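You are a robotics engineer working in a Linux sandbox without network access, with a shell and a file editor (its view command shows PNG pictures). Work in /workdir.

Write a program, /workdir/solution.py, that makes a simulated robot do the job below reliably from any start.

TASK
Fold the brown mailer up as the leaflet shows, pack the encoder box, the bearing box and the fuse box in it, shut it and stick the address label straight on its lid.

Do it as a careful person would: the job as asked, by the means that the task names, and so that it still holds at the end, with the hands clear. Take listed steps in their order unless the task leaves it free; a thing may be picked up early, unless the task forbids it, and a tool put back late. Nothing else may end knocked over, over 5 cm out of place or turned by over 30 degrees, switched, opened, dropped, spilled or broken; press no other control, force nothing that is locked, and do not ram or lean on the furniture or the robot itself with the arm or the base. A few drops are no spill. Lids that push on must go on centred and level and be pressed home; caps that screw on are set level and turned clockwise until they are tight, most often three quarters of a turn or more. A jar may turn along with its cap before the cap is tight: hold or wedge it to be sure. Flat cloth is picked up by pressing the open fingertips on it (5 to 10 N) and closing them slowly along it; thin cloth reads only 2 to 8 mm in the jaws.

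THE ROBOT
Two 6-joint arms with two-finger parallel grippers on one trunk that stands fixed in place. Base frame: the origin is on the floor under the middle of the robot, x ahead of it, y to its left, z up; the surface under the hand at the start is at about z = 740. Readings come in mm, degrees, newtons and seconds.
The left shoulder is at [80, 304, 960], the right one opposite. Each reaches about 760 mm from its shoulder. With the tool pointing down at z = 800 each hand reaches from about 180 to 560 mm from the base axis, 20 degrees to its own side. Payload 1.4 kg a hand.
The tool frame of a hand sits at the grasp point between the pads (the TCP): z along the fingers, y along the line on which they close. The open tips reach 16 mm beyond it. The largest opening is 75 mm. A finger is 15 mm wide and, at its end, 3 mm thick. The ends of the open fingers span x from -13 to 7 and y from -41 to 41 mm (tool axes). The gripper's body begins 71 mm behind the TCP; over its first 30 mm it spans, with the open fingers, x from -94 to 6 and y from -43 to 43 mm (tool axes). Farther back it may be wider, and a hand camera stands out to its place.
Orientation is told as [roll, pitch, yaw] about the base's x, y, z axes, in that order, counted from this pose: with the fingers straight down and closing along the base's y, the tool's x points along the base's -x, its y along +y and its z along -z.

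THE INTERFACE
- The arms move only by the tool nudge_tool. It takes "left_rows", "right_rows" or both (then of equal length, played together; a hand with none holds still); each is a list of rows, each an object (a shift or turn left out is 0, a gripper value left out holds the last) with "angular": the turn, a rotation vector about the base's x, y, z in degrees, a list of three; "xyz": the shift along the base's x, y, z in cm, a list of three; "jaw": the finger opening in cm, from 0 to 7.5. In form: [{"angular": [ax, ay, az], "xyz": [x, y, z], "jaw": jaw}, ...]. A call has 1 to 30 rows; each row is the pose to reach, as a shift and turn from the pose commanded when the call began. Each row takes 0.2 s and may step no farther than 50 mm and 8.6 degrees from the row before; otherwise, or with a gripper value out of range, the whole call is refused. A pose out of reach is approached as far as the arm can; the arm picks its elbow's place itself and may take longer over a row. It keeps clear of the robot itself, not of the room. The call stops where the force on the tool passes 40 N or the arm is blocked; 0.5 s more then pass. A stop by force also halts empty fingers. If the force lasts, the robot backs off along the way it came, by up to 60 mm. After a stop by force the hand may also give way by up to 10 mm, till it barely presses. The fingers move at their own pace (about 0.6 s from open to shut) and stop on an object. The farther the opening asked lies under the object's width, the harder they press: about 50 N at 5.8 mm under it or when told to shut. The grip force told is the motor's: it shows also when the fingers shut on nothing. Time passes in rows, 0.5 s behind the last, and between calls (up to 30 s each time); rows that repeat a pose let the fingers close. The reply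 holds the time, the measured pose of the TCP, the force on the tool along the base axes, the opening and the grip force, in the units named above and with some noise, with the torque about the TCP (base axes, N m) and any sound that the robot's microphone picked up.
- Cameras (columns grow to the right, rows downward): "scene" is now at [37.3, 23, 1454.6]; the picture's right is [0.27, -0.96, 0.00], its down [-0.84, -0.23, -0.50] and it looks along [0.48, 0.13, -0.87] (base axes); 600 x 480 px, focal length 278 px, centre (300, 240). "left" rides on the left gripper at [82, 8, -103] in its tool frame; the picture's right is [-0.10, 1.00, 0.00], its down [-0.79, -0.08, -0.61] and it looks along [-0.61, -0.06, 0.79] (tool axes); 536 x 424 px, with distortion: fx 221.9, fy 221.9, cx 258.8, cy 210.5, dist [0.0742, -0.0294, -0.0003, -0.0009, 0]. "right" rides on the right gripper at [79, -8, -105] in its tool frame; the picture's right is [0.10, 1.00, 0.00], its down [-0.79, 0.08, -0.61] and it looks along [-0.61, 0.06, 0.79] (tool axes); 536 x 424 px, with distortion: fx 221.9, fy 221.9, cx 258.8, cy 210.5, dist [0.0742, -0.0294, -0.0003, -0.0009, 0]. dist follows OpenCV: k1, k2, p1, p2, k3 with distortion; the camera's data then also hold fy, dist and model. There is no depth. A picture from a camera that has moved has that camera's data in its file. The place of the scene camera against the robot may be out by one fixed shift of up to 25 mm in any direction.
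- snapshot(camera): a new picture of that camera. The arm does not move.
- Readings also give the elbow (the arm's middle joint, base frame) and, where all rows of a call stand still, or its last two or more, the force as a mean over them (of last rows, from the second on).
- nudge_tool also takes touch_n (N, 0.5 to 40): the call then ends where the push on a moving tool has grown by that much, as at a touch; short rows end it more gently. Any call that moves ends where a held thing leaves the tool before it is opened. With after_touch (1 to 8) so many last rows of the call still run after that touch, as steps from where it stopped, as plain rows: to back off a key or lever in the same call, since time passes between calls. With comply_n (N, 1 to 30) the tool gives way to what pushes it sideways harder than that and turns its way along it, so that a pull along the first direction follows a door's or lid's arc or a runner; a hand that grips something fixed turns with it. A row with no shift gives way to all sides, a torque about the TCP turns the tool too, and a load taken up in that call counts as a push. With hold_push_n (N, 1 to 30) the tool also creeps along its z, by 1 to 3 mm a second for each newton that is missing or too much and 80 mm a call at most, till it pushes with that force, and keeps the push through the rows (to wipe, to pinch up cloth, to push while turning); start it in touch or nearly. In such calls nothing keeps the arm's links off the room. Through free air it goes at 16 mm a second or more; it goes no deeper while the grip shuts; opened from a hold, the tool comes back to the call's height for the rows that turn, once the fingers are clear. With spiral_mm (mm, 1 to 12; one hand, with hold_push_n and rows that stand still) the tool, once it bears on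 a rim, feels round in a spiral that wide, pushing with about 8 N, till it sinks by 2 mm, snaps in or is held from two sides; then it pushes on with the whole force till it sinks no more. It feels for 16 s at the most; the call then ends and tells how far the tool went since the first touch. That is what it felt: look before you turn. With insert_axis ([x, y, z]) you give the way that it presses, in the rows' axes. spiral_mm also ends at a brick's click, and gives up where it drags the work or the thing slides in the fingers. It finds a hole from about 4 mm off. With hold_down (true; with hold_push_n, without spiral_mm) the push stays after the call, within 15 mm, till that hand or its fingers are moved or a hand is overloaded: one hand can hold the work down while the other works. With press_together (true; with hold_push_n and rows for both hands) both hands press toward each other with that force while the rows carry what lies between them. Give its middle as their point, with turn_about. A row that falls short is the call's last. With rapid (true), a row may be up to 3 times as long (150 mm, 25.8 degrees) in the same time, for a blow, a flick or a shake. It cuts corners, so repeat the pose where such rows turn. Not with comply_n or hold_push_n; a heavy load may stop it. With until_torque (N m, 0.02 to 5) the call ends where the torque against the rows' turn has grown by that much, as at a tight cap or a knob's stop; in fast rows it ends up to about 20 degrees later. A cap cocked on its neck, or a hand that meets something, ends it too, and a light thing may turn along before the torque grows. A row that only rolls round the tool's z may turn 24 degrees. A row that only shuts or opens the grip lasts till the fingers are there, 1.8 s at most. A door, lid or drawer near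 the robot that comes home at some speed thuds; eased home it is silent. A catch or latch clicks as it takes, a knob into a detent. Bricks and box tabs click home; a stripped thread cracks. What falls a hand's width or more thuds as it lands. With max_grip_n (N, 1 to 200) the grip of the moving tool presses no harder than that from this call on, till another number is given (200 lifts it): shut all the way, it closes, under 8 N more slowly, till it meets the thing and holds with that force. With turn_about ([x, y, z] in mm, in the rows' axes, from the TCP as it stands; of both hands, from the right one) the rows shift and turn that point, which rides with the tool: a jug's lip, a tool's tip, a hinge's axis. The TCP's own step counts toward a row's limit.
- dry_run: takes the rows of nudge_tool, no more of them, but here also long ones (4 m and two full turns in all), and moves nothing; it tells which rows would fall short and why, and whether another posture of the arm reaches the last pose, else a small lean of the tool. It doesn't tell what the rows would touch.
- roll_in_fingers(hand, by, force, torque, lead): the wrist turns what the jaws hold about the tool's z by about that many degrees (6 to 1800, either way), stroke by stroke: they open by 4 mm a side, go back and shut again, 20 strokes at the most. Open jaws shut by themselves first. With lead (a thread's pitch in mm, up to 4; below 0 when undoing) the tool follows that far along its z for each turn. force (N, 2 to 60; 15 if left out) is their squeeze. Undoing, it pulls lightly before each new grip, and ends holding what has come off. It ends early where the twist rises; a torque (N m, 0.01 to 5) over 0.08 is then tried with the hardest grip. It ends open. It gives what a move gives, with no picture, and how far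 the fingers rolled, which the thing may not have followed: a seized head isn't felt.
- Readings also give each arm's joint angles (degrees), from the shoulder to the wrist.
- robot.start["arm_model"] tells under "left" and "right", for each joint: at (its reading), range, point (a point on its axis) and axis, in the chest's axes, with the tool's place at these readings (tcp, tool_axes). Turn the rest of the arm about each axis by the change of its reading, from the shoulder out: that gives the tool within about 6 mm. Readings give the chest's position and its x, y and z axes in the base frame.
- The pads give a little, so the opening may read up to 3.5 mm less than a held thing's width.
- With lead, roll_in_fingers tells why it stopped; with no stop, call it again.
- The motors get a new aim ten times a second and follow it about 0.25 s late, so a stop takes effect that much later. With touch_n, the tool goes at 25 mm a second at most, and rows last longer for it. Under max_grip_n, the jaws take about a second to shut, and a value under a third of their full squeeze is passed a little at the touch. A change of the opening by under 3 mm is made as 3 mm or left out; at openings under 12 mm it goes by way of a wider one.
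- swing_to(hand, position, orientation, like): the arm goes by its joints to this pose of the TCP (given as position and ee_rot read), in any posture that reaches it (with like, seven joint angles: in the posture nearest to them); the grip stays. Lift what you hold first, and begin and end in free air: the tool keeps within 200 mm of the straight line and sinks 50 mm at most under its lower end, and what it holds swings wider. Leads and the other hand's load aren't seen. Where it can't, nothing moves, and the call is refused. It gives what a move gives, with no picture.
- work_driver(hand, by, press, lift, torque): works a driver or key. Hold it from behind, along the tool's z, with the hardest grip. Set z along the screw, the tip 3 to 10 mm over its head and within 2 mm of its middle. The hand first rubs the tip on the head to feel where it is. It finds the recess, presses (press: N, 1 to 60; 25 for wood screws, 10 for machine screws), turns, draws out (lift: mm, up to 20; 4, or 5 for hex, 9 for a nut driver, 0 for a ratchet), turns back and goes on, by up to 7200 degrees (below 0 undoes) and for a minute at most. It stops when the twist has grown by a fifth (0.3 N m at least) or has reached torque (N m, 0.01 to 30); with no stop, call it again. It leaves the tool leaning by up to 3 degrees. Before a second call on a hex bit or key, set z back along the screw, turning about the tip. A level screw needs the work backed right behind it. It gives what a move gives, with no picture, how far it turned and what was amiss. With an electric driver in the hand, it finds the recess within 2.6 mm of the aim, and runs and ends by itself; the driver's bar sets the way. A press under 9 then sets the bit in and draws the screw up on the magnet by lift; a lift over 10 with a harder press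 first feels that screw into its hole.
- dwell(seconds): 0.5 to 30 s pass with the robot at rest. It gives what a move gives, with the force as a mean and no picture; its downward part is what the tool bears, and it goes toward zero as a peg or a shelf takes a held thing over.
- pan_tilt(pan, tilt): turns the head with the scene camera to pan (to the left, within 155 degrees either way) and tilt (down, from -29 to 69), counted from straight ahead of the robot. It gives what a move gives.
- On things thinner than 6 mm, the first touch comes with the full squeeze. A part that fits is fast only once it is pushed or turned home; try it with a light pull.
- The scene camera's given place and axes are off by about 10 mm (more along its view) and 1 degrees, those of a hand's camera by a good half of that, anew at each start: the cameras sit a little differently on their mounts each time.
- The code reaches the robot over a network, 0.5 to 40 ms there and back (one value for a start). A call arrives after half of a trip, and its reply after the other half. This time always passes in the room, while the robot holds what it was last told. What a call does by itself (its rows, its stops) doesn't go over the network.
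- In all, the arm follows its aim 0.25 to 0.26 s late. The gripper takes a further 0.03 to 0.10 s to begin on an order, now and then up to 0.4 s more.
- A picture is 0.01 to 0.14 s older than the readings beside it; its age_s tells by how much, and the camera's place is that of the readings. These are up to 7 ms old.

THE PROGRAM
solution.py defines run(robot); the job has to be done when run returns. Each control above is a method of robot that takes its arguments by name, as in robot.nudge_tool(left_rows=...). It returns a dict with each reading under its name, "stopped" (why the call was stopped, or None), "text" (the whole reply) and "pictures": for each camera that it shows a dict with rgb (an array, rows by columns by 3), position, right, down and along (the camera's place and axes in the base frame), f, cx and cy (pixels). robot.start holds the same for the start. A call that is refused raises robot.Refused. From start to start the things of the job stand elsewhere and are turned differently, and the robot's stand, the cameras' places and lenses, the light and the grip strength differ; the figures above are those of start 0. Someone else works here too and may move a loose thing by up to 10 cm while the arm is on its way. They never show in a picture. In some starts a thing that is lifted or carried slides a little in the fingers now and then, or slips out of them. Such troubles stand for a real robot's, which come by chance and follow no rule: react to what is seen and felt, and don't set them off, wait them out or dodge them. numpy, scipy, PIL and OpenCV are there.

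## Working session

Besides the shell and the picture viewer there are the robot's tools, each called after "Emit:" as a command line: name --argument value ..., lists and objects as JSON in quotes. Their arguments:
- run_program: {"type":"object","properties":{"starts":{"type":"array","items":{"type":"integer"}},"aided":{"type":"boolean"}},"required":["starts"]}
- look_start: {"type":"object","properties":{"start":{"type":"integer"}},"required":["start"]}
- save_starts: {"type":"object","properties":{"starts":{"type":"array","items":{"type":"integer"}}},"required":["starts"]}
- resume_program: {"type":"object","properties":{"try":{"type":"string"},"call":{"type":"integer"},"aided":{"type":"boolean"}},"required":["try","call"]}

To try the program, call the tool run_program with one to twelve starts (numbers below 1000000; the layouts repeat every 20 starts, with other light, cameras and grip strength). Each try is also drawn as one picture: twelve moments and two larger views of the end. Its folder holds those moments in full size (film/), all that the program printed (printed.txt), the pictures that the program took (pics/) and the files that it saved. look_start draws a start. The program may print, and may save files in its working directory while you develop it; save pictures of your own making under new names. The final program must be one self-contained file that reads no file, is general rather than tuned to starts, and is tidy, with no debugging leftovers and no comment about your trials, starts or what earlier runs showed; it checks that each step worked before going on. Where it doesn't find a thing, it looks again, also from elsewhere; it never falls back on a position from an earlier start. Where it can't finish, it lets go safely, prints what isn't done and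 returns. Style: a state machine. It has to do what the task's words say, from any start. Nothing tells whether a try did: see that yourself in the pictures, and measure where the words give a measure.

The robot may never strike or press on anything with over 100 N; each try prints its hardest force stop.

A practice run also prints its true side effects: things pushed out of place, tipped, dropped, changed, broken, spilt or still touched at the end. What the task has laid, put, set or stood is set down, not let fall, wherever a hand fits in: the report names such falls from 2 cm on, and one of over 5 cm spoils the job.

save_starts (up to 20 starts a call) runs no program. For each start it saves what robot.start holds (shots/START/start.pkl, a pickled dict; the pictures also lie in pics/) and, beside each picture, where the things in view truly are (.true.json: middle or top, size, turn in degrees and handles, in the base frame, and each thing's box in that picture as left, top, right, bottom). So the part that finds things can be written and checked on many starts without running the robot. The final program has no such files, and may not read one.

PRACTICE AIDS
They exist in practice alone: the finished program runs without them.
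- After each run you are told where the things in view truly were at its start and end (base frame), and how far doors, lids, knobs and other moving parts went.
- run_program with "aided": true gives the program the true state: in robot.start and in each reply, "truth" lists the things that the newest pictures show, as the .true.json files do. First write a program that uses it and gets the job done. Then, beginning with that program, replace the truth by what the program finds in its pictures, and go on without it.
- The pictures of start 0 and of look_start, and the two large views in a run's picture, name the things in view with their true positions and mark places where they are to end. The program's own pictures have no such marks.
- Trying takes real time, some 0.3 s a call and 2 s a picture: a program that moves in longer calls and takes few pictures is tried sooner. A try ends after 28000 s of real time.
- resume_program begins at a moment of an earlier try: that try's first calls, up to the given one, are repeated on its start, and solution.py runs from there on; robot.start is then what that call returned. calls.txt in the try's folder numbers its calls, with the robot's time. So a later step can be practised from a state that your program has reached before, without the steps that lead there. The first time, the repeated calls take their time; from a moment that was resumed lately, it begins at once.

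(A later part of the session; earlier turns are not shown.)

```bash
cd /workdir && cat src/f_work.py
```

```text
# ------------------------------------------------------- working on the card

TIP = np.array([1.0, 0, 16])        # the middle of the fingers' ends
OUTER, INNER = 1, -1
CRACKED, EAR_TURNED = 7, 38         # the least angles at which a cracked flap and a folded ear rest
CREASE = 0.6                        # N mm with which each millimetre of a crease resists


def ray(angle):
    """The direction of a flap that is bent by this angle, as (inward, up)."""
    return np.array([-cosd(angle), sind(angle)])


def blend(keys, rows):
    """Rows of numbers that lead evenly from each key to the next."""
    keys = np.array(keys, float)
    return [a + (b - a) * (i + 1) / rows for a, b in zip(keys, keys[1:]) for i in range(rows)]


class Bench:
    """One hand's work across a crease of the mailer, told as (inward, up) from a point on the crease.

    The fingers close in that plane. The hand is the one whose camera then faces the robot."""

    def __init__(self, rig, mailer, hinge, out, camera_side, tilt=0.0):
        self.rig, self.origin, self.tilt = rig, mailer.pose([*hinge, -CARD / 2]), tilt
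        self.axes = np.array([-mailer.pose.R @ out, Z])
        self.camera_side = mailer.pose.R @ camera_side
        self.arm, self.other = (rig.left, rig.right)[::1 if np.cross(out, camera_side)[2] > 0 else -1]

    def hand(self, at, lean, width=0.0, pad=OUTER):
        """The tool's pose with one pad's end at a point and the hand's top leaning outward."""
        R = tool_axes(np.array([sind(lean), -cosd(lean)]) @ self.axes, self.camera_side) @ turn(-Y * self.tilt)
        middle = np.asarray(at) + pad * width / 2 * np.array([cosd(lean), sind(lean)])
        return Pose(self.origin + middle @ self.axes - R @ TIP, R)

    def pad(self, pad):
        """Where one pad's end is now."""
        pose = self.arm.pose
        across = self.axes @ pose.R[:, 1]
        return self.axes @ (pose(TIP) - self.origin) - pad * self.arm.width / 2 * across * np.sign(across[0])

    def step(self, at, lean, width=0.0, pad=OUTER, jaw=None, push=(0, 0)):
        return Step(self.hand(at, lean, width, pad), jaw, np.asarray(push, float) @ self.axes)

    def play(self, steps, settle=1, **options):
        return self.rig.play({self.arm: steps}, settle, **options)

    def enter(self, step, drop=30, jaw=0):
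        above = step.pose.shifted(Z * drop)
        self.rig.reach(self.arm, above, jaw)
        self.play(line(above, step.pose, mm=12))

    def lead(self, keys, rows=3):
        """Moves the inner pad from key to key; the keys are (inward, up, lean, opening)."""
        for pair in zip(keys, keys[1:]):
            self.play([self.step((inward, up), lean, width, INNER, width) for inward, up, lean, width in blend(pair, rows)])

    def rise(self, height=40):
        self.play(line(self.arm.goal, self.arm.goal.shifted(Z * height), mm=20), 0)

    def hold(self, inward, lean, aside=0.0, force=18):
        """The other hand presses the card down with its closed fingers, leaning away."""
        pose = self.hand((inward, CARD / 2), -lean).shifted(self.camera_side * aside)
        press(self.rig, self.other, pose(TIP), pose.R, force)

    def let_go(self):
        let_go(self.rig, self.other)

    def crack(self, length, width, tilt=42, force=22):
        """Breaks a flat crease: one pad takes the flap's edge, the other presses inside the crease, the hand tips inward."""
        table = -CARD / 2
        outer = lambda gap, lean=7, up=0, **how: self.step((-length - gap, table + up), lean, width, **how)
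        self.enter(outer(8, up=12), jaw=width)
        self.play(line(self.arm.goal, outer(8).pose, mm=5) + [outer(8, push=(0, -3))]
                  + [outer(gap, push=(2.5, -2.5)) for gap in (4, 0, -3, -4)])
        gap = -length - self.pad(OUTER)[0]
        self.play([outer(gap, lean, push=(0, -force * k)) for lean, k in ((5, 0.15), (3, 0.2), (2.3, 0.35), (2.3, 0.5))])
        at = np.array([self.pad(INNER)[0], CARD / 2])
        inner = lambda lean, width, k, jaw=None, off=(0, 0): self.step(at + off, lean, width, INNER, jaw, (0, -force * k))
        self.play([inner(2.3, width, 0.7, width - 4), inner(1.3, width - 1, 1), inner(0.3, width - 1, 1),
                   inner(-0.7, width - 2, 1, width - 11)], 2, max_grip_n=8)
        at[0], held = self.pad(INNER)[0], self.arm.width
        self.play([inner(-lean, held, 1) for lean in np.linspace(3, tilt, round(tilt / 3.5))])
        loose = min(self.arm.width + 3.5, 75)
        self.play([inner(-tilt, self.arm.width, 0.35)], 0)
        self.play([inner(-tilt, loose, 0.2, loose), inner(-tilt, loose, 0, off=(0, 2)), inner(-tilt, loose, 0, off=(-2, 6))]
                  + [inner(-tilt + 4 * i, loose, 0, off=(-2 - 2 * i, 6 + 13 * i)) for i in (1, 2, 3)], 0, max_grip_n=200)

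    def behind(self, angle, radius, lean, push=0.0, base=(0, 0)):
        """The closed fingers' ends on the back of a flap."""
        at = base + ray(angle) * radius - ray(angle + 90) * (CARD / 2 + 3)
        return self.step(np.maximum(at, [-999, 2.5]), lean, jaw=0, push=ray(angle + 90) * push)

    def sweep(self, keys, crease, rows=5):
        """Turns a cracked flap with the closed fingers; the keys are (angle, radius, lean)."""
        self.enter(self.behind(*keys[0]))
        rows = np.array([keys[0]] + blend(keys, rows))
        self.play([self.behind(*row, 1.2 * CREASE * crease / row[1] * (row[0] > last[0])) for last, row in zip(rows, rows[1:])])


def bench_for(rig, mailer, flap):
    """The bench at a flap's crease, the flap's length and the opening that spans it."""
    kind, s = flap if isinstance(flap, tuple) else (flap, 1)
    hinge, out, camera_side, length, width = {
        "inner": ((s * INNER_HINGE, -24), s * X, s * Y, 71.3, 74),
        "tuck": ((-15, TUCK_HINGE), Y, -X, 65.9, 70),
        "wall": ((-30, s * HALF_DEPTH), s * Y, -X, 72.5, 75)}[kind]
    return Bench(rig, mailer, hinge, out, camera_side), length, width


def crack(rig, mailer, flap):
    bench, length, width = bench_for(rig, mailer, flap)
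    bench.arm = rig.left
    bench.crack(length, width, 27 if "inner" in flap else 42)


def raise_back(rig, mailer):
    """Gets under the cracked tuck flap and lifts the lid by it, which bends the back wall's crease."""
    bench = Bench(rig, mailer, (-15, HALF_DEPTH), Y, -X)
    bench.hold(74, 42)
    bench.sweep([(0, 245, 40), (0, 204, 40), (20, 209, 40), (50, 209, 42), (80, 185, 42), (105, 130, 40), (131, 105, 36)], 170)
    bench.play([bench.behind(*row) for row in blend([(131, 105, 36), (90, 130, 42), (58, 190, 42), (48, 240, 42)], 3)], 0)
    bench.let_go()


def raise_front(rig, mailer, top=116):
    bench = bench_for(rig, mailer, ("wall", -1))[0]
    bench.hold(48, 18)
    bench.sweep([(0, 90, 40), (0, 60, 40), (45, 58, 42), (85, 56, 42), (top, 56, 36)], 170)
    bench.play([bench.behind(*row) for row in blend([(top, 56, 36), (80, 58, 42), (45, 66, 42), (35, 90, 42)], 3)], 0)
    bench.rise()
    bench.let_go()


def side_bench(rig, mailer, s, aside=0.0):
    return Bench(rig, mailer, (s * HALF_LENGTH, aside), s * X, s * Y)


def ear_path(mailer, s, e):
    """The steps that bring the closed fingers behind an ear, turn it inward and take them away again."""
    ear, wall = ("ear", s, e), ("wall", e)
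    outward, behind_wall = mailer.pose.R @ (s * X), mailer.pose.R @ (e * Y)
    R = tool_axes(-sind(41) * outward - cosd(41) * Z, Z)

    def behind(angle, radius=28, gap=0.0, load=1.0):
        risen = load * np.interp(angle, (0, 15, 60, 105), (0, 1, 0.9, 0.1)) * np.clip(77 - mailer[wall], 0, 26)
        frame = mailer.bent({wall: mailer[wall] + risen, ear: angle}).frame(ear)
        normal = frame.R[:, 2]
        gap += CARD + np.abs(normal @ R[:, :2]) @ [8, 3]
        at = frame([s * (EAR_HINGE + radius), e * (HALF_DEPTH + 38), -gap])
        return Step(Pose(at - R @ TIP, R), 0, 1.5 * load * min(angle / 15, 1) * normal)

    start = behind(0, 32).pose.shifted(24 * behind_wall)
    beside = start.shifted(40 * outward + 25 * Z)
    off = behind(50, 30, 6, 0.3).pose
    return ([Step(beside)] + line(beside, start, mm=15),
            line(start, behind(0).pose, mm=10) + [behind(angle) for angle in (4, 8, 12, 16, 20, *np.linspace(25, 112, 13))],
            [behind(angle, load=0.6) for angle in (95, 78, 60)] + line(off, off.shifted(45 * outward + 25 * Z), mm=18))


def fold_ear(rig, mailer, s, e):
    """Pokes an ear of the leaning front or back wall inward from behind; the wall rises under the push."""
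    entry, push, back = ear_path(mailer, s, e)
    rig.reach(rig.left, entry[0].pose, 0)
    rig.play({rig.left: entry[1:]}, 1)
    rig.play({rig.left: push}, 1)
    rig.play({rig.left: back})


def curl_side(bench):
    """Lifts a side by its cracked inner wall, then pushes it over just behind its top, which breaks that crease too.

    The finger slides toward the top only while the side is slack: under load it would fold the inner wall alone."""
    def behind(outer, top, inner, radius, width=0.0, force=0.0):
        angle = outer + top + inner
        normal = ray(angle + 90)
        at = WALL * ray(outer) + 7 * ray(outer + top) + radius * ray(angle) - normal * (1.5 + 3 * abs(sind(angle + 43)))
        return bench.step(np.maximum(at, [-999, 1.5]), 43, width, INNER, width, normal * force)

    lift = [(0, 0, 0, 88, 0, 0), (0, 0, 0, 60, 0, 0), (15, 4, 15, 58, 0, 0.4), (42, 6, 19, 58, 0, 0.5), (74, 8, 22, 59, 0, 0.6)]
    deeper = [lift[-1], (44, 0, 10, 55, 0, 0), (46, 0, 10, 19, 0, 0)]
    over = [deeper[-1], (66, 3, 13, 19, 20, 0.3), (87, 5, 17, 20, 46, 0.5), (99, 9, 22, 22, 48, 0.5)]
    bench.enter(behind(*lift[0]))
    for keys in (lift, deeper, over):
        bench.play([behind(*row) for row in blend(keys, 4)])
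    bench.lead([(24, 92, 43, 48), (39, 78, 35, 54), (36, 62, 20, 48)])


def regain_side(bench, outer):
    """Takes a side that is already curled over between the open fingers."""
    def behind(angle, radius, lean, width):
        return bench.step(ray(angle) * radius - ray(angle + 90) * 4, lean, width, jaw=width)

    keys = [(outer - 4, 55, 43, 75), (75, 52, 35, 66)]
    start = behind(*keys[0]).pose
    bench.rig.reach(bench.arm, start.shifted(-45 * start.R[:, 2]), 75)
    bench.play(line(bench.arm.goal, start, mm=12) + [behind(*row) for row in blend(keys, 6)])
    bench.lead([(*bench.pad(INNER), 35, 66), (36, 62, 20, 48)], 5)


def seat_tab(bench):
    """Pinches the doubled wall near its foot until its tab stands over the slot, and strokes it down till it clicks."""
    on = lambda up, width, push=0, inward=-1.5: bench.step((inward, up), 0, width, jaw=width, push=(0, -push))
    bench.lead([(36, 62, 20, 48), (37, 45, 8, 46), (41, 26, 0, 47), (43, 11, 0, 48)])
    for _ in range(3):
        bench.play([on(11, width, 0, inward) for width, inward in blend([(48, -5), (16, -1.5)], 7)] + [on(15, 16), on(19, 16)])
        if bench.arm.width < 19:
            break
        bench.play([on(up, 48, 0, -5) for up in (19, 19, 19, 15, 11, 11)])
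    clicks = bench.rig.clicks
    for width in (9, 10, 8, 9, 7, 9):
        clicked = bench.rig.clicks > clicks
        bench.play([on(up, width, push) for up, push in ((19, 1), (16, 2), (13, 3), (9, 4), (6, 5))], 2)
        bench.play([on(up, 16) for up in (10, 14, 19)])
        if clicked:
            break
    bench.play([on(up, 30) for up in (19, 30, 50, 70, 100)], 0)


def wall_grip(s, camera_side):
    """The tool's pose, in the mailer's frame, with the fingers on either side of a locked side wall."""
    R = tool_axes(-Z, camera_side * Y)
    return Pose([s * (HALF_LENGTH - 0.5), 0, 45] - R @ TIP, R)


def take_wall(rig, arm, pose, push=0.0):
    rig.reach(arm, pose.shifted(45 * Z), 40)
    rig.play({arm: line(arm.goal, pose, mm=14) + [Step(pose, 20), Step(pose, 14)]})
    rig.play({arm: [Step(pose, 0)]}, 2, max_grip_n=25)
    rig.expect(arm, 0.5, 14)
    if push:
        rig.play({arm: [Step(arm.pose, push=-Z * push)]}, 1)


def leave_wall(rig, arm):
    pose = arm.pose
    rig.play({arm: [Step(pose)] + [Step(pose, 34)] * 2 + line(pose, pose.shifted(45 * Z), mm=18)}, max_grip_n=200)


@contextlib.contextmanager
def holding_for_side(rig, mailer, s, astride=False):
    """The right hand holds the mailer while the left works on a side: by the finished side or, before that, by the floor.

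    Set astride the floor, the open fingers also keep the front and back walls from rising too far."""
    if s > 0:
        take_wall(rig, rig.right, mailer.pose * wall_grip(-s, 1), 8)
    elif astride:
        press(rig, rig.right, mailer.pose([50, 0, 0]), leaning(mailer, 0, 25, X), 18, 70, 75)
    else:
        side_bench(rig, mailer, s).hold(158, 25, aside=33)
    yield
    if s > 0:
        leave_wall(rig, rig.right)
    else:
        let_go(rig, rig.right, 70 if astride else 30)


def prepare_side(rig, mailer, s):
    """Turns a side's ears in and cracks the crease of its inner wall, as far as that is still to do."""
    with holding_for_side(rig, mailer, s, True):
        for e in (-1, 1):
            if mailer["ear", s, e] < EAR_TURNED:
                fold_ear(rig, mailer, s, e)
        if mailer["inner", s] < CRACKED:
            crack(rig, mailer, ("inner", s))


def roll_side(rig, mailer, s):
    bench = side_bench(rig, mailer, s, 5 * s)
    with holding_for_side(rig, mailer, s):
        if mailer["top", s] + mailer["inner", s] > 70:
            regain_side(bench, mailer["outer", s])
        else:
            curl_side(bench)
        seat_tab(bench)


def leaning(mailer, back, right=0.0, camera_side=-X):
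    """Tool axes with the hand's top leaning toward the mailer's back and its right."""
    return mailer.pose.R @ tool_axes(-np.array([np.tan(np.radians(right)), np.tan(np.radians(back)), 1]), camera_side)


def touch(frame, point, R, face=-1, gap=0.0, push=0.0):
    """The step that brings the closed fingers' ends onto a panel's outer (-1) or inner (1) face."""
    gap += CARD / 2 + np.abs(frame.R[:, 2] @ R[:, :2]) @ [8, 3]
    return Step(Pose(frame([*point, face * gap - CARD / 2]) - R @ TIP, R), 0, -face * push * frame.R[:, 2])


def press(rig, arm, point, R, force, drop=25, jaw=0):
    """Sets the fingers down on a point and keeps them pressed there."""
    pose = Pose(point - R @ TIP, R)
    rig.reach(arm, pose.shifted(Z * drop), jaw)
    steps = line(arm.goal, pose.shifted(Z * 12), mm=20) + line(pose.shifted(Z * 12), pose.shifted(-3 * Z), mm=8)
    rig.play({arm: steps + [Step(steps[-1].pose, push=-Z * force * k) for k in (0.5, 1)]}, 1)


def let_go(rig, arm, height=30):
    pose = arm.pose
    rig.play({arm: [Step(pose)] + line(pose, pose.shifted(Z * height), mm=20)})


def set_walls(rig, mailer):
    """Pushes the back and front walls upright against each other, until the ears snap under the side walls' tops."""
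    def on(e, angle, push=0.0, gap=0.0, radius=55):
        frame = mailer.bent({("wall", e): angle}).frame(("wall", e))
        return touch(frame, (-30, e * (HALF_DEPTH + radius)), leaning(mailer, e * 44), gap=gap, push=push)

    left, right = rig.left, rig.right
    press(rig, right, mailer.pose([-30, 18, 0]), leaning(mailer, -36), 18)
    start = on(1, mailer["wall", 1]).pose
    rig.reach(left, start.shifted(mailer.pose.R @ [0, 70, 0]), 0)
    rig.go(left, start, mm=15)
    rig.play({left: [on(1, a, 3) for a in np.linspace(mailer["wall", 1], 78, 5)] + [on(1, 85, push) for push in (3, 5, 7, 8)]}, 2)
    rig.play({left: [on(1, 90, 1), on(1, 90)]}, 1)
    let_go(rig, right, 30)
    rig.reach(right, on(-1, mailer["wall", -1] - 10, radius=95).pose, 0)
    rig.go(right, on(-1, mailer["wall", -1] - 5).pose, mm=12)
    rig.play({right: [on(-1, a, 2) for a in np.linspace(mailer["wall", -1], 78, 6)]}, 1)
    rig.play({arm: [on(e, angle, push) for push in (3, 5, 7, 8)] for arm, e, angle in ((left, 1, 90), (right, -1, 85))}, 2)
    rig.play({arm: [on(e, 90, gap=gap) for gap in (0, 12, 30, 50)] for arm, e in ((left, 1), (right, -1))})


def front_grip(s, lean=18.0):
    """The tool's pose, in the mailer's frame, with the fingers on either side of the upright front wall near one end."""
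    R = tool_axes([-s * sind(lean), 0, -cosd(lean)], s * X)
    return Pose([s * 30, -HALF_DEPTH, 50] - R @ TIP, R)


def fold_wing(rig, mailer, s):
    """Folds a wing of the upright lid right over, so that it springs back no farther than square."""
    arm = rig.right if s > 0 else rig.left

    def behind(angle, give, radius, back, out, gap, push):
        frame = mailer.bent({"lid": mailer["lid"] + give, ("wing", s): angle}).frame(("wing", s))
        return touch(frame, (s * (WING_HINGE + radius), LID_HINGE + 48), leaning(mailer, back, s * out, -s * X), gap=gap, push=push)

    over = [(0, 0, 48, 6, 40, 20, 0), (0, 0, 48, 6, 40, 0, 0), (25, 8, 49, 4, 42, 0, 1.8), (65, 5, 49, 0, 44, 0, 1.8),
            (105, -2, 48, -8, 47, 0, 1.3), (145, -6, 45, -21, 50, 0, 1.2), (176, -14, 42, -28, 50, 0, 1.7)]
    back = [(140, -4, 46, -15, 49, 0, 0), (80, 0, 48, 0, 45, 8, 0)]
    start = behind(*over[0]).pose
    take_wall(rig, rig.other(arm), mailer.pose * front_grip(-s), 2)
    rig.reach(arm, start.shifted(-30 * start.R[:, 2]), 0)
    rig.go(arm, start, mm=15)
    rig.play({arm: [behind(*row) for row in blend(over, 4)]}, 6)
    rig.play({arm: [behind(*row) for row in blend(over[-1:] + back, 4)]})
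    rig.go(arm, arm.goal.shifted(-35 * arm.goal.R[:, 2]))
    leave_wall(rig, rig.other(arm))


def open_lid(rig, mailer, most=-80):
    """Hooks the tuck flap from the side and bends the lid back."""
    def hook(angle, gap=0.0, push=0.0):
        frame = mailer.bent({"lid": angle, "tuck": mailer["tuck"] + max(angle - mailer["lid"], -25) / 5}).frame("tuck")
        R = leaning(mailer, np.interp(angle, (-60, 0), (0, -12)), np.interp(angle, (-60, 0), (-25, -42)))
        return touch(frame, (-40, TUCK_HINGE + 32), R, 1, gap, push)

    start = hook(mailer["lid"], 20).pose
    take_wall(rig, rig.right, mailer.pose * front_grip(1), 2)
    rig.reach(rig.left, start.shifted(-50 * start.R[:, 2]), 0)
    rig.play({rig.left: line(rig.left.goal, start, mm=15) + [hook(a, push=1) for a in np.linspace(mailer["lid"], most, 14)]}, 1)
    rig.play({rig.left: [hook(a) for a in np.linspace(most, -30, 6)]})
    rig.go(rig.left, rig.left.goal.shifted(40 * Z))
    leave_wall(rig, rig.right)


def bend_tuck(rig, mailer, lid=-108, most=122):
    """Takes the tuck flap by its edge and leads it down behind the box, which bends both its crease and the lid's."""
    def on(lid, tuck, width, beyond=0.0):
        frame = mailer.bent({"lid": lid, "tuck": tuck}).frame("tuck")
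        R = frame.R @ tool_axes([sind(35), -cosd(35), 0], -X)
        return Step(Pose(frame([0, TUCK_HINGE + 40, -CARD / 2]) - R @ (TIP + Z * beyond), R), width)

    start = mailer["lid"], mailer["tuck"]
    take_wall(rig, rig.right, mailer.pose * front_grip(1), 2)
    rig.reach(rig.left, on(*start, 50, 45).pose, 50)
    rig.play({rig.left: line(rig.left.goal, on(*start, 50).pose, mm=15) + [on(*start, 14)] * 2})
    rig.play({rig.left: [on(*start, 0)]}, 2, max_grip_n=20)
    rig.play({rig.left: [on(*row, 0) for row in blend([start, (lid, most)], 14)]}, 1)
    rig.wait(10)
    rest = 0.6 * (lid + 15), 0.6 * (most - 15)
    rig.play({rig.left: [on(*row, 0) for row in blend([(lid, most), rest], 8)]})
    rig.play({rig.left: [on(*rest, 40)] * 2 + line(on(*rest, 40).pose, on(*rest, 40, 45).pose, mm=20)}, max_grip_n=200)
    leave_wall(rig, rig.right)


def ease_wing(rig, mailer, s, to=91):
    """Pushes a wing that stands too far in back out; from that side it hardly springs."""
    def on(angle, gap=0.0, push=0.0):
        frame = mailer.bent({("wing", s): angle}).frame(("wing", s))
        return touch(frame, (s * (WING_HINGE + 48), LID_HINGE + 50), leaning(mailer, -10, 15 * s), 1, gap, push)

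    arm, angle = rig.left, mailer["wing", s]
    rig.reach(arm, on(angle, 15).pose.shifted(40 * Z), 0)
    rig.go(arm, on(angle, 15).pose, mm=15)
    rig.play({arm: [on(angle, 5)] + [on(a, push=0.6) for a in np.linspace(angle, to, 4)]}, 2)
    rig.play({arm: [on(angle, 8)] + line(on(angle, 8).pose, on(angle, 8).pose.shifted(40 * Z))})


def shut(rig, mailer):
    """Closes the lid with the fingers astride it and the tuck flap, which they keep bent till it is behind the front wall."""
    bench = Bench(rig, mailer, (0, HALF_DEPTH), Y, -X, 28)
    ridge = lambda lid: np.array([0, WALL]) + (TUCK_HINGE - LID_HINGE) * ray(90 + lid)
    on_lid = lambda lid: ridge(lid) - 36 * ray(90 + lid) + CARD / 2 * ray(lid)

    def astride(lid, tuck, push=0.0, alone=1, gap=0.0):
        on_tuck = ridge(lid) + 40 * ray(90 + lid + tuck) + (CARD / 2 + gap) * ray(lid + tuck)
        span = on_tuck - on_lid(lid)
        lean = min(np.degrees(np.arctan2(span[1], span[0])), np.interp(lid, (-60, -10), (20, 36)))
        width = min(np.linalg.norm(span) + 25 * alone, 70)
        return bench.step(on_tuck, lean, width, INNER, width, push * ray(180 + lid + tuck * alone))

    def atop(lid, push, lean, width):
        return bench.step(on_lid(lid), lean, width, OUTER, width, push * ray(180 + lid))

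    start = mailer["lid"], mailer["tuck"], 0, 1
    rig.reach(bench.arm, astride(*start, 20).pose, astride(*start).jaw)
    bench.play([astride(*start, 20), astride(*start, 10)])
    over = [start, (-35, 74, 1.5, 1), (-20, 90, 2.5, 1), (-12, 108, 3, 1), (-8, 120, 3.5, 1), (-4, 124, 0.3, 0),
            (15, 124, 0, 0), (36, 124, 0, 0), (48, 124, 0.3, 0), (60, 122, 0.5, 0)]
    for keys in zip(over, over[1:]):
        bench.play([astride(*row) for row in blend(keys, 4)])
    home = [(60, 0.5, -26, 42), (63, 2, -20, 50), (67, 2.5, -10, 62), (74, 2.5, 0, 74), (84, 3, 0, 74), (90, 4, 0, 74)]
    for keys in zip(home, home[1:]):
        bench.play([atop(*row) for row in blend(keys, 3)])
    bench.play([atop(90, 8, 0, 74)], 2)
    bench.rise(60)


# ------------------------------------------------- the boxes and the label

STACK = np.array([0.0, 3, 0])                   # where the boxes go in the mailer
LID_TOP, LABEL_AT = WALL - 1, (20.0, -2.0)


def box_grip(lean, height):
    """The tool's pose, in a box's frame, across its width with the hand's top leaning toward the camera's side."""
    R = tool_axes([sind(lean), 0, -cosd(lean)], -X)
    return Pose(Z * height - R @ TIP, R)


def take_box(rig, box, pose):
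    arm, width = rig.left, box.size[1]
    rig.go(arm, pose.shifted(24 * Z), settle=1, mm=10, jaw=75)
    rig.go(arm, pose, settle=1, mm=4)
    rig.play({arm: [Step(pose, width + 6)] * 2})
    rig.play({arm: [Step(pose, 0)]}, 3, max_grip_n=15)
    rig.expect(arm, width - 6, width + 3)
    arm.load = pose.inv()(box.pose(np.mgrid[-1:1:5j, -1:1:3j, 0:2:2j].reshape(3, -1).T * box.size / 2))
    rig.go(arm, pose.shifted(40 * Z), mm=15)


def pull_box(rig, box):
    """Slides a box that no grip reaches a little way toward the middle of the left hand's range."""
    arm, way = rig.left, unit([440 - box.place[0], 280 - box.place[1], 0])
    heading = np.degrees(np.arctan2(*(box.pose.p - arm.link.root)[1::-1]))
    poses = [Pose(box.pose([along, 0, box.size[2]]), facing(heading + aside, tilt)) * Pose(-TIP)
             for along in (-15, 0, 15) for aside in (-40, 0, 40) for tilt in (-25, 0, 25, 40)]
    pose = max(poses, key=arm.spare)
    press(rig, arm, pose(TIP), pose.R, 5)
    rig.play({arm: line(arm.goal, arm.goal.shifted(55 * way), mm=10, push=3 * way - 5 * Z)}, 1)
    let_go(rig, arm)


def leave_box(rig, pose, width, room, height):
    """Lowers the box that the left hand holds to a pose, opens by so much room and rises."""
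    arm = rig.left
    rig.expect(arm, width - 6, width + 3)
    rig.play({arm: line(arm.goal, pose.shifted(Z * 20), mm=15) + line(pose.shifted(Z * 20), pose, mm=5)}, 2)
    arm.load = np.zeros((0, 3))
    rig.play({arm: [Step(pose, min(width + room, 75))] * 2 + line(pose, pose.shifted(Z * height), mm=12)}, max_grip_n=200)


def pack(rig, mailer, grip, width, level):
    """Takes the held box over the left wall and sets it on the stack; at the floor the walls keep the hand a little short."""
    pose = mailer.pose * Pose(STACK + Z * (level - 1 if level else 8)) * grip
    above = mailer.pose * Pose(STACK + Z * 100) * grip
    beside = above.shifted(mailer.pose.R @ [-190, -20, 5])
    rig.reach(rig.left, beside)
    rig.go(rig.left, above, mm=30, settle=1)
    leave_box(rig, pose, width, 5, above.p[2] - pose.p[2])
    rig.go(rig.left, beside)


def label_grip(tilt, camera_side):
    """The tool's pose, in the label's frame, with the fingers on either face of its free end."""
    R = tool_axes([0, sind(tilt), -cosd(tilt)], camera_side * X)
    return Pose([0, -21, 1] - R @ TIP, R)


def feel_level(rig, arm, point, R):
    """The height at which the closed fingers meet a level face near a point."""
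    pose = Pose(point - R @ TIP, R)
    rig.reach(arm, pose.shifted(40 * Z), 0)
    rig.go(arm, pose.shifted(16 * Z), settle=1, mm=8)
    lag = lambda: arm.pose.p[2] - arm.goal.p[2]
    free = lag()
    while lag() < free + 5:
        if arm.goal.p[2] < pose.p[2] - 24:
            raise Trouble("the fingers feel nothing")
        rig.go(arm, arm.goal.shifted(-4 * Z), settle=1)
    level = arm.pose(TIP)[2] - np.abs(R[2, :2]) @ [8, 3]
    let_go(rig, arm)
    return level


def held_label(camera_side):
    """Where the label should be, in the axes of the tool that holds it; its weight bends it a little."""
    R = label_grip(48, camera_side).R.T @ turn(-X * 45)
    return Pose(TIP + R @ [0, 21, 0], R)


def take_label(rig, label, camera_side):
    arm, pose = rig.right, label.pose * label_grip(40, camera_side)
    rig.reach(arm, pose.shifted(-40 * pose.R[:, 2]), 44)
    rig.go(arm, pose, mm=10, settle=1)
    rig.play({arm: [Step(pose, width) for width in (24, 12, 0)]}, 3)
    arm.load = held_label(camera_side)(Block(LABEL, (0, 0, 0), 0).corners)
    rig.go(arm, pose.shifted(label.pose.R @ [0, -20, 60]), mm=8, settle=1)


def over_lid(mailer, camera_side, v=-4, up=65, width=0.0):
    """The tool's pose with the lower finger's end over the label's place on the lid."""
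    R = mailer.pose.R @ label_grip(48, camera_side).R
    tips = [LABEL_AT[0], LABEL_AT[1] + v + cosd(48) * width / 2, LID_TOP + up + sind(48) * width / 2]
    return Pose(mailer.pose(tips) - R @ TIP, R)


def lay_label(rig, mailer, camera_side, mend=Pose()):
    """Sets the label's far end on the lid and lays it down; the left hand holds it there while the right one slips off.

    The mending pose, in the tool's axes, makes up for how the label really sits in the fingers."""
    arm, at = rig.right, lambda *where: over_lid(mailer, camera_side, *where) * mend
    rig.reach(arm, at(), settle=1)
    for angle in (45, 40, 34, 26, 16, 6):
        rig.go(arm, at(36 - 57 * cosd(angle), 57 * sind(angle)), settle=1, mm=4)
    arm.load = np.zeros((0, 3))
    press(rig, rig.left, mailer.pose([LABEL_AT[0], LABEL_AT[1] + 17, LID_TOP]), leaning(mailer, 18, -25), 5)
    rig.play({arm: [Step(at(-21, 6, width), width) for width in (5, 10, 14)]}, 2)
    rig.go(arm, at(-66, 6, 14), mm=4)
    rig.go(arm, arm.goal.shifted(Z * 40))
    let_go(rig, rig.left)


def smooth_label(rig, mailer, middle=LABEL_AT):
    """Presses the label on, spot by spot."""
    R = leaning(mailer, 0, -25)
    spots = [(0, 0), (0, -24), (-17, -26), (17, -26), (17, 0), (-17, 0), (-17, 26), (0, 26), (17, 26)]
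    poses = [Pose(mailer.pose([*np.add(middle, spot), LID_TOP + 3]) - R @ TIP, R) for spot in spots]
    rig.reach(rig.left, poses[0].shifted(30 * Z), 0)
    for pose in poses:
        steps = [Step(pose.shifted(Z * up), push=-Z * push) for up, push in ((12, 0), (12, 0), (3, 0), (-2, 3), (-2, 6), (-2, 6), (3, 0), (12, 0))]
        rig.play({rig.left: steps})
    rig.go(rig.left, poses[-1].shifted(40 * Z))
```

```bash
cd /workdir && cat src/i_job.py
```

```text
# ------------------------------------------------------------------- the job

class Work:
    """A piece of work on the mailer: the place that suits it, how it is done, how it leaves the creases, and its test.

    An outcome gives (angle, spread) for each crease that changes; mishaps are the outcomes of its known failures."""

    def __init__(self, name, home, act, outcome=(), done=None, mishaps=()):
        self.name, self.home, self.act, self.done = name, np.array(home, float), act, done
        self.outcome, self.mishaps = dict(outcome), mishaps

    def after(self, mailer, outcome=None):
        outcome = self.outcome if outcome is None else outcome
        return mailer.bent({name: angle for name, (angle, _) in outcome.items() if angle is not None})


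def side_works(s):
    name, home = SIDES[s > 0], (405, 85, 90 * s)
    ears = lambda angle, spread: {("ear", s, e): (angle, spread) for e in (-1, 1)}
    chain = lambda *angles: {(part, s): each for part, each in zip(("outer", "top", "inner"), angles)}
    walls = {FRONT: (None, 5), BACK: (None, 5)}
    return [
        Work(f"turn the {name} ears in", home, functools.partial(prepare_side, s=s), {**ears(53, 14), ("inner", s): (14, 6), **walls},
             lambda m: min(m["ear", s, -1], m["ear", s, 1]) >= EAR_TURNED and m["inner", s] >= CRACKED),
        Work(f"roll the {name} side in", home, functools.partial(roll_side, s=s), {**chain((88, 3), (86, 2), (94, 2)), **ears(88, 1), **walls},
             lambda m: m.locked(s),
             [{**chain((48, 14), (top, 16), (inner, 16)), **ears(58, 8), **walls} for top, inner in ((85, 25), (45, 50), (10, 20))])]


FLAT, OPEN = (375, 55, 0), (375, 50, -50)
SQUARE = {(part, s): (90, 0) for part in ("outer", "top", "inner") for s in (-1, 1)}
FOLDS = [
    Work("crack the tuck flap", FLAT, functools.partial(crack, flap="tuck"), {"tuck": (19, 7)}, lambda m: m["tuck"] > 10),
    Work("crack the front wall", FLAT, functools.partial(crack, flap=FRONT), {FRONT: (17, 7)}, lambda m: m[FRONT] > 10),
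    Work("raise the back wall", FLAT, raise_back, {BACK: (58, 12), "lid": (1, 8), "tuck": (None, 5)}, lambda m: m[BACK] > 38,
         [{BACK: (1, 8), "lid": (60, 15), "tuck": (None, 10)}]),
    Work("raise the front wall", FLAT, raise_front, {FRONT: (53, 10), BACK: (None, 3)}, lambda m: m[FRONT] > 38),
    *side_works(-1), *side_works(1),
    Work("set the walls upright", FLAT, set_walls, {FRONT: (87, 6), BACK: (90, 5), "lid": (2, 4), **SQUARE},
         lambda m: m[BACK] > 85 and m[FRONT] > 74),
    *[Work(f"fold the {SIDES[s > 0]} wing", (380, 55, -87), functools.partial(fold_wing, s=s),
           {("wing", s): (92, 7), "lid": (0, 7), FRONT: (90, 3)}, lambda m, s=s: m["wing", s] > 85) for s in (1, -1)],
    Work("open the lid", OPEN, open_lid, {"lid": (-38, 10), "tuck": (None, 6)}, lambda m: m["lid"] < -25),
    Work("bend the tuck flap", OPEN, bend_tuck, {"lid": (-57, 7), "tuck": (64, 9)}, lambda m: m["lid"] < -45 and m["tuck"] > 52)]
SHUT = {"lid": (91, 3), "tuck": (88, 1), ("wing", -1): (89, 1), ("wing", 1): (89, 1)}
WORK_ZONE = np.array([380.0, 85.0])
PACK_LEANS = (18, 15, 22, 26, 30)
CALIBRATION_VIEWS = [(0, 0, 0, 290), (-45, 0, -25, 230), (-100, 15, 0, 290), (-90, -30, -15, 200), (-20, -35, 0, 230),
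                     (30, 0, -15, 260), (0, -10, 10, 190)]          # yaw, two tilts and the distance

STATES = ("survey", "calibrate", "clear", "centre", "fold", "pack", "shut", "peel", "stick", "smooth")


class Job:
    """A state machine: each state does one thing, checks it and returns the next state."""

    MOST_TRIES = 5

    def __init__(self, robot):
        self.rig = Rig(robot)
        self.troubles = Trouble, robot.Refused, ValueError, IndexError, cv2.error
        self.state, self.fold_number, self.tries = "survey", 0, collections.Counter()
        self.sightings, self.views, self.packed = [], [], []
        self.unsure = self.taken_at = self.label_hand = None

    def run(self):
        while self.state != "done":
            step = self.state, self.fold_number, len(self.packed)
            self.tries[step] += 1
            if self.tries[step] > self.MOST_TRIES:
                return self.give_up()
            try:
                self.state = getattr(self, self.state)()
            except self.troubles as trouble:
                print(f"{self.state}: {trouble}")
                self.recover()
        self.park()
        print("The mailer is folded, packed, shut and labelled.")

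    # ---- states

    def survey(self):
        rig = self.rig
        rig.play({arm: line(arm.goal, parked(arm), jaw=75) for arm in rig.arms.values()})
        rig.take(rig.robot.pan_tilt(pan=0, tilt=(60, 52, 68)[self.tries["survey", 0, 0] % 3 - 1]))
        view = rig.overview()
        rig.white = view.table_colour(np.array([440, 0, TABLE]), (130, 450))
        view.balance(rig.white)
        blank = find_blank(view)
        if not blank:
            raise Trouble("the mailer is not to be seen")
        rig.mailer = Fit([view], blank, doubts(8, 4)).mailer
        self.map_table(view)
        return "calibrate"

    def calibrate(self):
        self.sight_blank()
        self.map_table(self.rig.overview())
        return "clear"

    def clear(self):
        """Puts the boxes that lie in the way, or badly for packing, aside."""
        for name in sorted(GOODS, key=lambda name: np.linalg.norm(self.find_box(name).place[:2] - WORK_ZONE), reverse=True):
            self.put_aside(name)
        return "centre"

    def centre(self):
        """Brings the blank into the arms' best reach and calibrates them once more there."""
        before = self.rig.mailer.place
        self.bring(FOLDS)
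        if np.abs(self.rig.mailer.place - before).max() > 20:
            self.sight_blank()
        return "fold"

    def fold(self):
        work = FOLDS[self.fold_number]
        if not work.done(self.rig.mailer):
            self.perform(FOLDS[self.fold_number:])
        if not work.done(self.rig.mailer):
            raise Trouble(f"failed to {work.name}")
        self.fold_number += 1
        return "fold" if self.fold_number < len(FOLDS) else "pack"

    def pack(self):
        rig, name = self.rig, list(GOODS)[len(self.packed)]
        level = sum(GOODS[other][2] for other in self.packed)
        if name in rig.table.boxes or not self.lies_inside(name, level):
            self.put_in(name, level)
        self.packed.append(name)
        return "pack" if len(self.packed) < len(GOODS) else "shut"

    def put_in(self, name, level):
        rig = self.rig
        work = lambda grip: Work("pack", OPEN, functools.partial(pack, grip=grip, width=GOODS[name][1], level=level))
        self.bring([work(box_grip(PACK_LEANS[0], 8)), self.closing()], REGRIP * (4 if level else 2))
        grips = [box_grip(lean, 8) for lean in PACK_LEANS]
        grips = [grip for grip in grips if work_cost(rig, work(grip).act, rig.mailer, rig.mailer.place[None])[0] < HOPELESS]
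        if not self.box_poses(self.find_box(name), grips):
            self.put_aside(name)
        grip = self.pick(name, grips)
        self.observe([rig.mailer], [rig.right])
        work(grip).act(rig, rig.mailer)
        self.watch({"lid": 3, "tuck": 2, ("wing", -1): 3, ("wing", 1): 3})
        if not self.lies_inside(name, level):
            raise Trouble(f"the {name} is not in the mailer")

    def shut(self):
        for s in (-1, 1):
            if self.rig.mailer["wing", s] > 96.5:
                self.perform([Work("ease the wing", OPEN, functools.partial(ease_wing, s=s), {("wing", s): (89, 6)})])
        self.bring([self.closing()])
        self.perform([Work("shut the lid", OPEN, shut, SHUT, mishaps=[{"lid": (43, 15), "tuck": (57, 15)}])], False)
        if self.rig.mailer["lid"] < 84:
            raise Trouble("the lid is not shut")
        return "peel"

    def peel(self):
        self.watch(arms=())
        self.label_hand = self.label_side()
        take_label(self.rig, self.sight_label(self.label_hand), self.label_hand)
        return "stick"

    def stick(self):
        """Sees how the label sits in the fingers and lays it on the lid."""
        rig, side = self.rig, self.label_hand
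        if not len(rig.right.load):
            return "smooth"
        self.observe([rig.mailer], [])
        rig.reach(rig.right, over_lid(rig.mailer, side), settle=1)
        held = rig.right.pose * held_label(side)
        rig.reach(rig.left, vantage(rig, rig.left, held.p, facing(rig.mailer.place[2] - 50, 0), 230), 75, settle=2)
        seen = find_label_near(rig.look(rig.left), held)
        if not seen and self.tries["stick", self.fold_number, len(self.packed)] % 2:
            raise Trouble("the label is not seen in the fingers")
        if not seen and find_label(rig.overview()):
            rig.right.load = np.zeros((0, 3))
            return "peel"
        rig.go(rig.left, rig.left.goal.shifted(-50 * rig.left.goal.R[:, 2]))
        lay_label(rig, rig.mailer, side, held_label(side) * (seen or held).inv() * rig.right.pose)
        return "smooth"

    def smooth(self):
        rig = self.rig
        self.watch()
        middle = rig.mailer.pose * Pose([*LABEL_AT, LID_TOP])
        seen = [pose for view in self.views if (pose := find_label_near(view, middle))]
        if not seen:
            raise Trouble("the label is not on the lid")
        self.park(rig.right)
        smooth_label(rig, rig.mailer, rig.mailer.pose.inv()(np.mean([pose.p for pose in seen], 0))[:2])
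        return "done"

    # ---- seeing

    def map_table(self, view):
        boxes = {name: box for name in GOODS if (box := find_box(view, name))}
        label = find_label(view)
        if not label:
            raise Trouble("the label is not to be seen")
        self.rig.table = Table(view, self.rig.mailer, label, boxes)

    def sight_blank(self):
        """Calibrates the arms and the scene camera by views of the flat blank."""
        rig, views = self.rig, []
        self.park()
        blank = self.fitted([rig.overview()], [rig.mailer], {}).mailer
        for arm in rig.arms.values():
            s, own = -arm.link.sign, []
            for yaw, roll, pitch, distance in CALIBRATION_VIEWS:
                axes = turn([roll * s, pitch, 0]) @ turn(Z * s * yaw) @ FINGERS_DOWN
                rig.reach(arm, vantage(rig, arm, blank.pose([0, 30, 0]), axes, distance), 75, settle=2)
                own.append(rig.look(arm))
            self.park(arm)
            if not self.sightings:
                arm.white = np.median([view.table_colour(blank.pose.p, (250, 250)) for view in own], 0)
                for view in own:
                    view.balance(arm.white)
            views += [(arm, view) for view in own]
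        overview = rig.overview()
        rig.mailer = self.fitted([overview], [blank], {}).mailer
        if np.abs(rig.mailer.place - blank.place).max() > 4:
            raise Trouble("the mailer was moved meanwhile")
        for doubt in ((12, 4), (4, 1))[bool(self.sightings):]:
            fresh = []
            for arm, view in views:
                view.pose, view.doubt = arm.camera(view.joints, arm.errors), np.repeat(doubt, 3).astype(float)
                fresh.append(Sighting(arm, view, blank))
            fresh = [sighting for sighting in fresh if sighting.sound]
            if min(sum(sighting.arm is arm for sighting in fresh) for arm in rig.arms.values()) < 3:
                raise Trouble("the hands' cameras see too little of the blank")
            blank = calibrate(list(rig.arms.values()), self.sightings + fresh)
        self.sightings += fresh
        overview.doubt = np.repeat((6, 0.4) if rig.head else (15, 1.0), 3)
        rig.mailer, rig.head = blank, Fit([overview], blank, doubts()).views[0].pose

    def fitted(self, views, guesses, spreads, shift=3.0):
        """The best fit from some guesses; if none suits the pictures, from farther afield."""
        for widen in (1, 12):
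            far = min(shift * widen, 45)
            fits = [Fit(views, guess, doubts(far, far / 2.8, bent_creases(guess) | spreads)) for guess in guesses]
            fit = max(fits, key=lambda fit: fit.merit)
            if fit.agreeing > 0.7 * fit.expected:
                return fit
        if fit.agreeing < 0.5 * fit.expected:
            raise Trouble("the mailer does not look as it should")
        return fit

    def observe(self, guesses, arms, spreads=(), shift=3.0):
        """Finds the mailer anew, and the loose boxes too."""
        rig = self.rig
        overview = rig.overview()
        self.views = [rig.look(arm) for arm in arms] + [overview]
        rig.mailer = self.fitted(self.views, guesses, dict(spreads), shift).mailer
        boxes = {name: find_box(overview, name, Block(box.size, box.place)) or box for name, box in rig.table.boxes.items()}
        rig.table.update(rig.table.label, boxes)

    def still_there(self, arm):
        """Tells by a glance from where a hand is whether the mailer lies as it was last seen."""
        rig = self.rig
        fit = Fit([rig.look(arm), rig.overview()], rig.mailer, doubts(3, 1.2, bent_creases(rig.mailer)))
        if fit.agreeing > 0.65 * fit.expected and np.abs(fit.mailer.place - rig.mailer.place).max() < 7:
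            rig.mailer = fit.mailer
        return rig.mailer is fit.mailer

    def watch(self, spreads=(), guesses=None, shift=3.0, arms=None):
        """Takes the free hands to where they see the mailer from either side, and observes it."""
        rig = self.rig
        guesses = guesses or [rig.mailer]
        arms = [arm for arm in rig.arms.values() if not len(arm.load)] if arms is None else arms
        middle = guesses[0].locate(CORNERS, CORNER_PANEL).mean(0)
        for arm in sorted(arms, key=lambda arm: arm.goal.p[2]):
            rig.reach(arm, vantage(rig, arm, middle, facing(63 * arm.link.sign, 27), 380), settle=1)
            if arm.stopped:
                rig.resync(arm)
        self.observe(guesses, arms, spreads, shift)

    def search(self, arm, finder, centres):
        """Looks for a thing with the scene camera, then with a hand's from place to place."""
        rig = self.rig
        self.park()
        if found := finder(rig.overview()):
            return found
        for centre in centres:
            heading = np.degrees(np.arctan2(*(centre - arm.link.root[:2])[::-1]))
            rig.reach(arm, vantage(rig, arm, np.r_[centre, TABLE], facing(heading, 5), 300), settle=2)
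            if found := finder(rig.look(arm)):
                return found
        raise Trouble("a thing is nowhere to be seen")

    def find_box(self, name, anew=False):
        table = self.rig.table
        if anew or name not in table.boxes:
            centres = np.array([(x, y) for y in (300, 100, 480) for x in (270, 450, 600)], float)
            table.update(table.label, table.boxes | {name: self.search(self.rig.left, lambda view: find_box(view, name), centres)})
        return table.boxes[name]

    def find_label(self):
        table = self.rig.table
        centres = np.array([(x, y) for y in (-300, -480, -130) for x in (350, 550)], float)
        table.update(self.search(self.rig.right, find_label, centres), table.boxes)
        return table.label

    def sight_label(self, side):
        """The label as the right hand sees it from close by, at the height at which it feels the feeder's top."""
        rig, arm = self.rig, self.rig.right
        for _ in range(3):
            label = self.find_label()
            pose = label.pose * label_grip(40, side)
            rig.reach(arm, pose.shifted(-70 * pose.R[:, 2]), 60, settle=2)
            view = rig.look(arm)
            seen = find_label(view)
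            if seen and np.linalg.norm((seen.pose.p - label.pose.p)[:2]) < 25:
                spots = [seen.pose([43 * s, 20, 0]) for s in (-1, 1)]
                level = feel_level(rig, arm, max(spots, key=lambda spot: arm.spare(Pose(spot, pose.R) * Pose(-TIP))), pose.R)
                return Block(LABEL, (*view.on_level(view.project(seen.pose.p), level)[:2], seen.place[2]), level)
        raise Trouble("the label is not where it was seen")

    def lies_inside(self, name, level):
        rig = self.rig
        stack = rig.mailer.pose(STACK + Z * level)
        expected = Block(GOODS[name], (*stack[:2], rig.mailer.place[2]), stack[2])
        boxes = [find_box(view, name, expected) for view in self.views]
        if not any(boxes):
            rig.reach(rig.left, vantage(rig, rig.left, stack, facing(rig.mailer.place[2], -5), 260), settle=2)
            boxes = [find_box(rig.look(rig.left), name, expected)]
        return any(box and (np.abs(rig.mailer.pose.inv()(box.pose.p)[:2]) < (55, 30)).all() for box in boxes)

    # ---- moving things

    def park(self, *arms):
        for arm in arms or self.rig.arms.values():
            if np.linalg.norm(arm.goal.p - parked(arm).p) > 30:
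                self.rig.reach(arm, parked(arm))

    def place_cost(self, works, places):
        """How badly places suit the first work, and a little how they suit those that could follow there."""
        rig, first, mailer = self.rig, works[0], self.rig.mailer
        off = places - first.home
        near = np.abs(wrap(off[:, 2])) < 36
        cost = np.where(near, 1.5 * np.linalg.norm(off[:, :2], axis=1) + 10 * np.abs(wrap(off[:, 2])), 10 * HOPELESS)
        for work in works:
            if abs(work.home[2] - first.home[2]) > 10:
                break
            more = work_cost(rig, work.act, mailer, places[near])
            mailer = work.after(mailer)
            more += shape_cost(rig.table, mailer, places[near])
            cost[near] += more if work is first else np.minimum(more, 4 * REGRIP)
        return cost

    def bring(self, works, bearable=2 * REGRIP):
        """Moves the mailer, grip by grip, to where the works go well."""
        rig = self.rig
        for _ in range(12):
            mailer = rig.mailer
            here = (self.place_cost(works, mailer.place[None]) + shape_cost(rig.table, mailer, mailer.place[None]))[0]
            if here < bearable:
                return
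            cost, grip, places = way_to(rig, mailer, self.place_cost(works, PLACES))
            if isinstance(grip, WallGrip) and here > cost + REGRIP / 2:
                self.park(rig.other(grip.arm))
            place = grip.slide(mailer, places) if grip and here > cost + REGRIP / 2 else None
            if place is None:
                if here >= HOPELESS:
                    raise Trouble(f"there is no place to {works[0].name}")
                return
            rig.mailer = Mailer(place, mailer.angles)
            self.watch({FRONT: 6, BACK: 5} if mailer[FRONT] > 32 else {}, shift=10)
        raise Trouble("the mailer does not come into place")

    def perform(self, works, move=True):
        """Does the first of some works where it goes well, and sees how it came out."""
        rig, work = self.rig, works[0]
        if move:
            self.bring(works)
        sketch, before = Sketch(work.act, rig.mailer), rig.mailer
        side, pose, jaw = sketch.first
        arm = rig.arms[side]
        if not getattr(sketch, rig.other(arm).side).steps:
            self.park(rig.other(arm))
        rig.reach(arm, pose, jaw, settle=1)
        if not self.still_there(arm):
            self.watch(shift=12)
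            if np.abs(rig.mailer.place - before.place).max() > 12:
                raise Trouble("the mailer has been moved")
        before, outcomes = rig.mailer, [work.outcome, *work.mishaps]
        guesses = [work.after(before, outcome) for outcome in outcomes] + [before]
        spreads = {name: spread for outcome in outcomes[::-1] for name, (_, spread) in outcome.items()}
        self.unsure = guesses, spreads
        work.act(rig, before)
        rig.mailer = guesses[0]
        self.watch(spreads, guesses, 6)
        self.unsure = None

    def box_poses(self, box, grips, spare=3.5):
        """The grips by which the left hand can lift a box, each with the tool's pose."""
        arm, ends = self.rig.left, (box.pose, box.pose * Pose(R=turn(Z * 180)))
        poses = [(grip, end * grip) for grip in grips for end in ends]
        return [(grip, pose) for grip, pose in poses if min(arm.spare(pose), arm.spare(pose.shifted(60 * Z))) > spare]

    def pick(self, name, grips):
        """Lifts a box, after a close look at it, by the first of some grips that can; returns the grip."""
        rig, arm = self.rig, self.rig.left
        for _ in range(4):
            box = self.find_box(name)
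            if not (poses := self.box_poses(box, grips)):
                break
            grip, pose = poses[0]
            rig.reach(arm, pose.shifted(60 * Z), 75, settle=2)
            seen = find_box(rig.look(arm), name, Block(box.size, box.place))
            if not seen:
                self.find_box(name, True)
                continue
            others = {other: each for other, each in rig.table.boxes.items() if other != name}
            rig.table.update(rig.table.label, others | {name: seen})
            if np.linalg.norm(seen.pose.p - box.pose.p) < 15 and (poses := self.box_poses(seen, [grip], 2)):
                rig.table.update(rig.table.label, others)
                self.taken_at = min((each for _, each in poses), key=lambda each: np.linalg.norm(each.minus(pose)))
                take_box(rig, seen, self.taken_at)
                return grip
        raise Trouble(f"the {name} cannot be taken")

    def spot_for(self, name, grip):
        """The best place for a box to wait that a grip reaches, and by how much it beats the box's own."""
        rig, box, table = self.rig, self.find_box(name), self.rig.table
        spots = np.mgrid[250:640:15, 150:620:15].reshape(2, -1).T.astype(float)
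        radial = np.degrees(np.arctan2(*(spots - rig.left.link.root[:2]).T[::-1]))
        places = np.vstack([box.place, box.place + [0, 0, 180], np.c_[spots, radial]])
        rim = placed(places, np.mgrid[-1:1:3j, -1:1:3j, 0:1].reshape(3, -1).T * (box.size + [0, 30, 0]) / 2 + Z * TABLE)
        boxes = table.boxes
        table.update(table.label, {other: each for other, each in boxes.items() if other != name})
        room = table.clearance(rim).min(1)
        table.update(table.label, boxes)
        off_card = cdist(places[:, :2], rig.mailer.locate(SKIN, SKIN_PANEL)[:, :2]).min(1) - 60
        spare = lambda grip: reach_left(rig.left, [grip.shifted(Z * (TABLE + up)) for up in (0, 60)], places)
        cost = (np.maximum(410 - np.linalg.norm(places[:, :2] - WORK_ZONE, axis=1), 0)
                + 300 * (shortfall(spare(box_grip(PACK_LEANS[0], 8)) - 3, 6) + shortfall(table.support(rim).min(1), 20)))
        cost[2:] += (40 + 300 * (shortfall(room, 20) + shortfall(off_card, 20)) + HOPELESS * (spare(grip) < 4))[2:]
        return places[2 + cost[2:].argmin()], cost[:2].min() - cost[2:].min()

    def put_aside(self, name):
        """Moves a box to a better place to wait, if there is one."""
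        rig = self.rig
        grips = [box_grip(lean, 5) for lean in (10, 20, 0, -10, 30, -20, 38, -30, -38, 45)]
        for attempt in range(3):
            if poses := self.box_poses(self.find_box(name, attempt > 0), grips):
                break
            pull_box(rig, self.find_box(name))
        else:
            raise Trouble(f"the {name} is out of reach")
        place, gain = self.spot_for(name, poses[0][0])
        if gain > 0:
            spot = Block(GOODS[name], place)
            grip = self.pick(name, [grip for grip in grips if self.box_poses(spot, [grip])])
            pose = self.box_poses(spot, [grip])[0][1]
            rig.reach(rig.left, pose.shifted(45 * Z))
            leave_box(rig, pose.shifted(-3 * Z), spot.size[1], 22, 55)
            rig.table.update(rig.table.label, rig.table.boxes | {name: spot})

    def label_side(self):
        """The side of the right hand's camera with which it can both take and lay the label."""
        rig = self.rig

        def cost(side):
            pose = rig.table.label.pose * label_grip(40, side)
            spare = min(rig.right.margin(pose), rig.right.margin(pose.shifted(-70 * pose.R[:, 2])))
            laying = functools.partial(lay_label, camera_side=side)
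            return work_cost(rig, laying, rig.mailer, rig.mailer.place[None])[0] + 4000 * shortfall(spare, 7)

        return min((-1, 1), key=cost)

    def closing(self):
        """All that is done once the mailer is shut and can no longer be moved."""
        side = self.label_side()

        def act(rig, mailer):
            shut(rig, mailer)
            lay_label(rig, mailer, side)
            smooth_label(rig, mailer)

        return Work("shut and label it", OPEN, act)

    # ---- when things go wrong

    def free_hands(self):
        """Lets go of the mailer and draws the hands back from it; a box in the hand goes back to where it lay."""
        rig, left = self.rig, self.rig.left
        if left.width < 30:
            left.load = np.zeros((0, 3))
        for arm in rig.arms.values():
            pose = arm.pose
            if pose.p[2] < TABLE + 190:
                width = None if len(arm.load) else min(arm.width + 20 * (arm.width > 0.3), 75)
                back = [Step(pose, width)] * 2 + line(pose, pose.shifted(45 * Z - 25 * pose.R[:, 2]), mm=12)
                for steps in (back, [Step(pose.shifted(25 * (X + Z)), width)] * 2):
                    with contextlib.suppress(*self.troubles):
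                        rig.play({arm: steps}, **({} if len(arm.load) else {"max_grip_n": 200}))
                        break
        if len(left.load):
            rig.reach(left, self.taken_at.shifted(40 * Z))
            leave_box(rig, self.taken_at, left.width, 20, 55)

    def recover(self):
        """Frees the hands and finds the mailer again."""
        if self.rig.head:
            guesses, spreads = self.unsure or ([self.rig.mailer], {})
            with contextlib.suppress(*self.troubles):
                self.free_hands()
                self.watch(spreads, guesses, 12)
                self.unsure = None

    def give_up(self):
        print("Not done:", self.state)


def run(robot):
    Job(robot).run()
```

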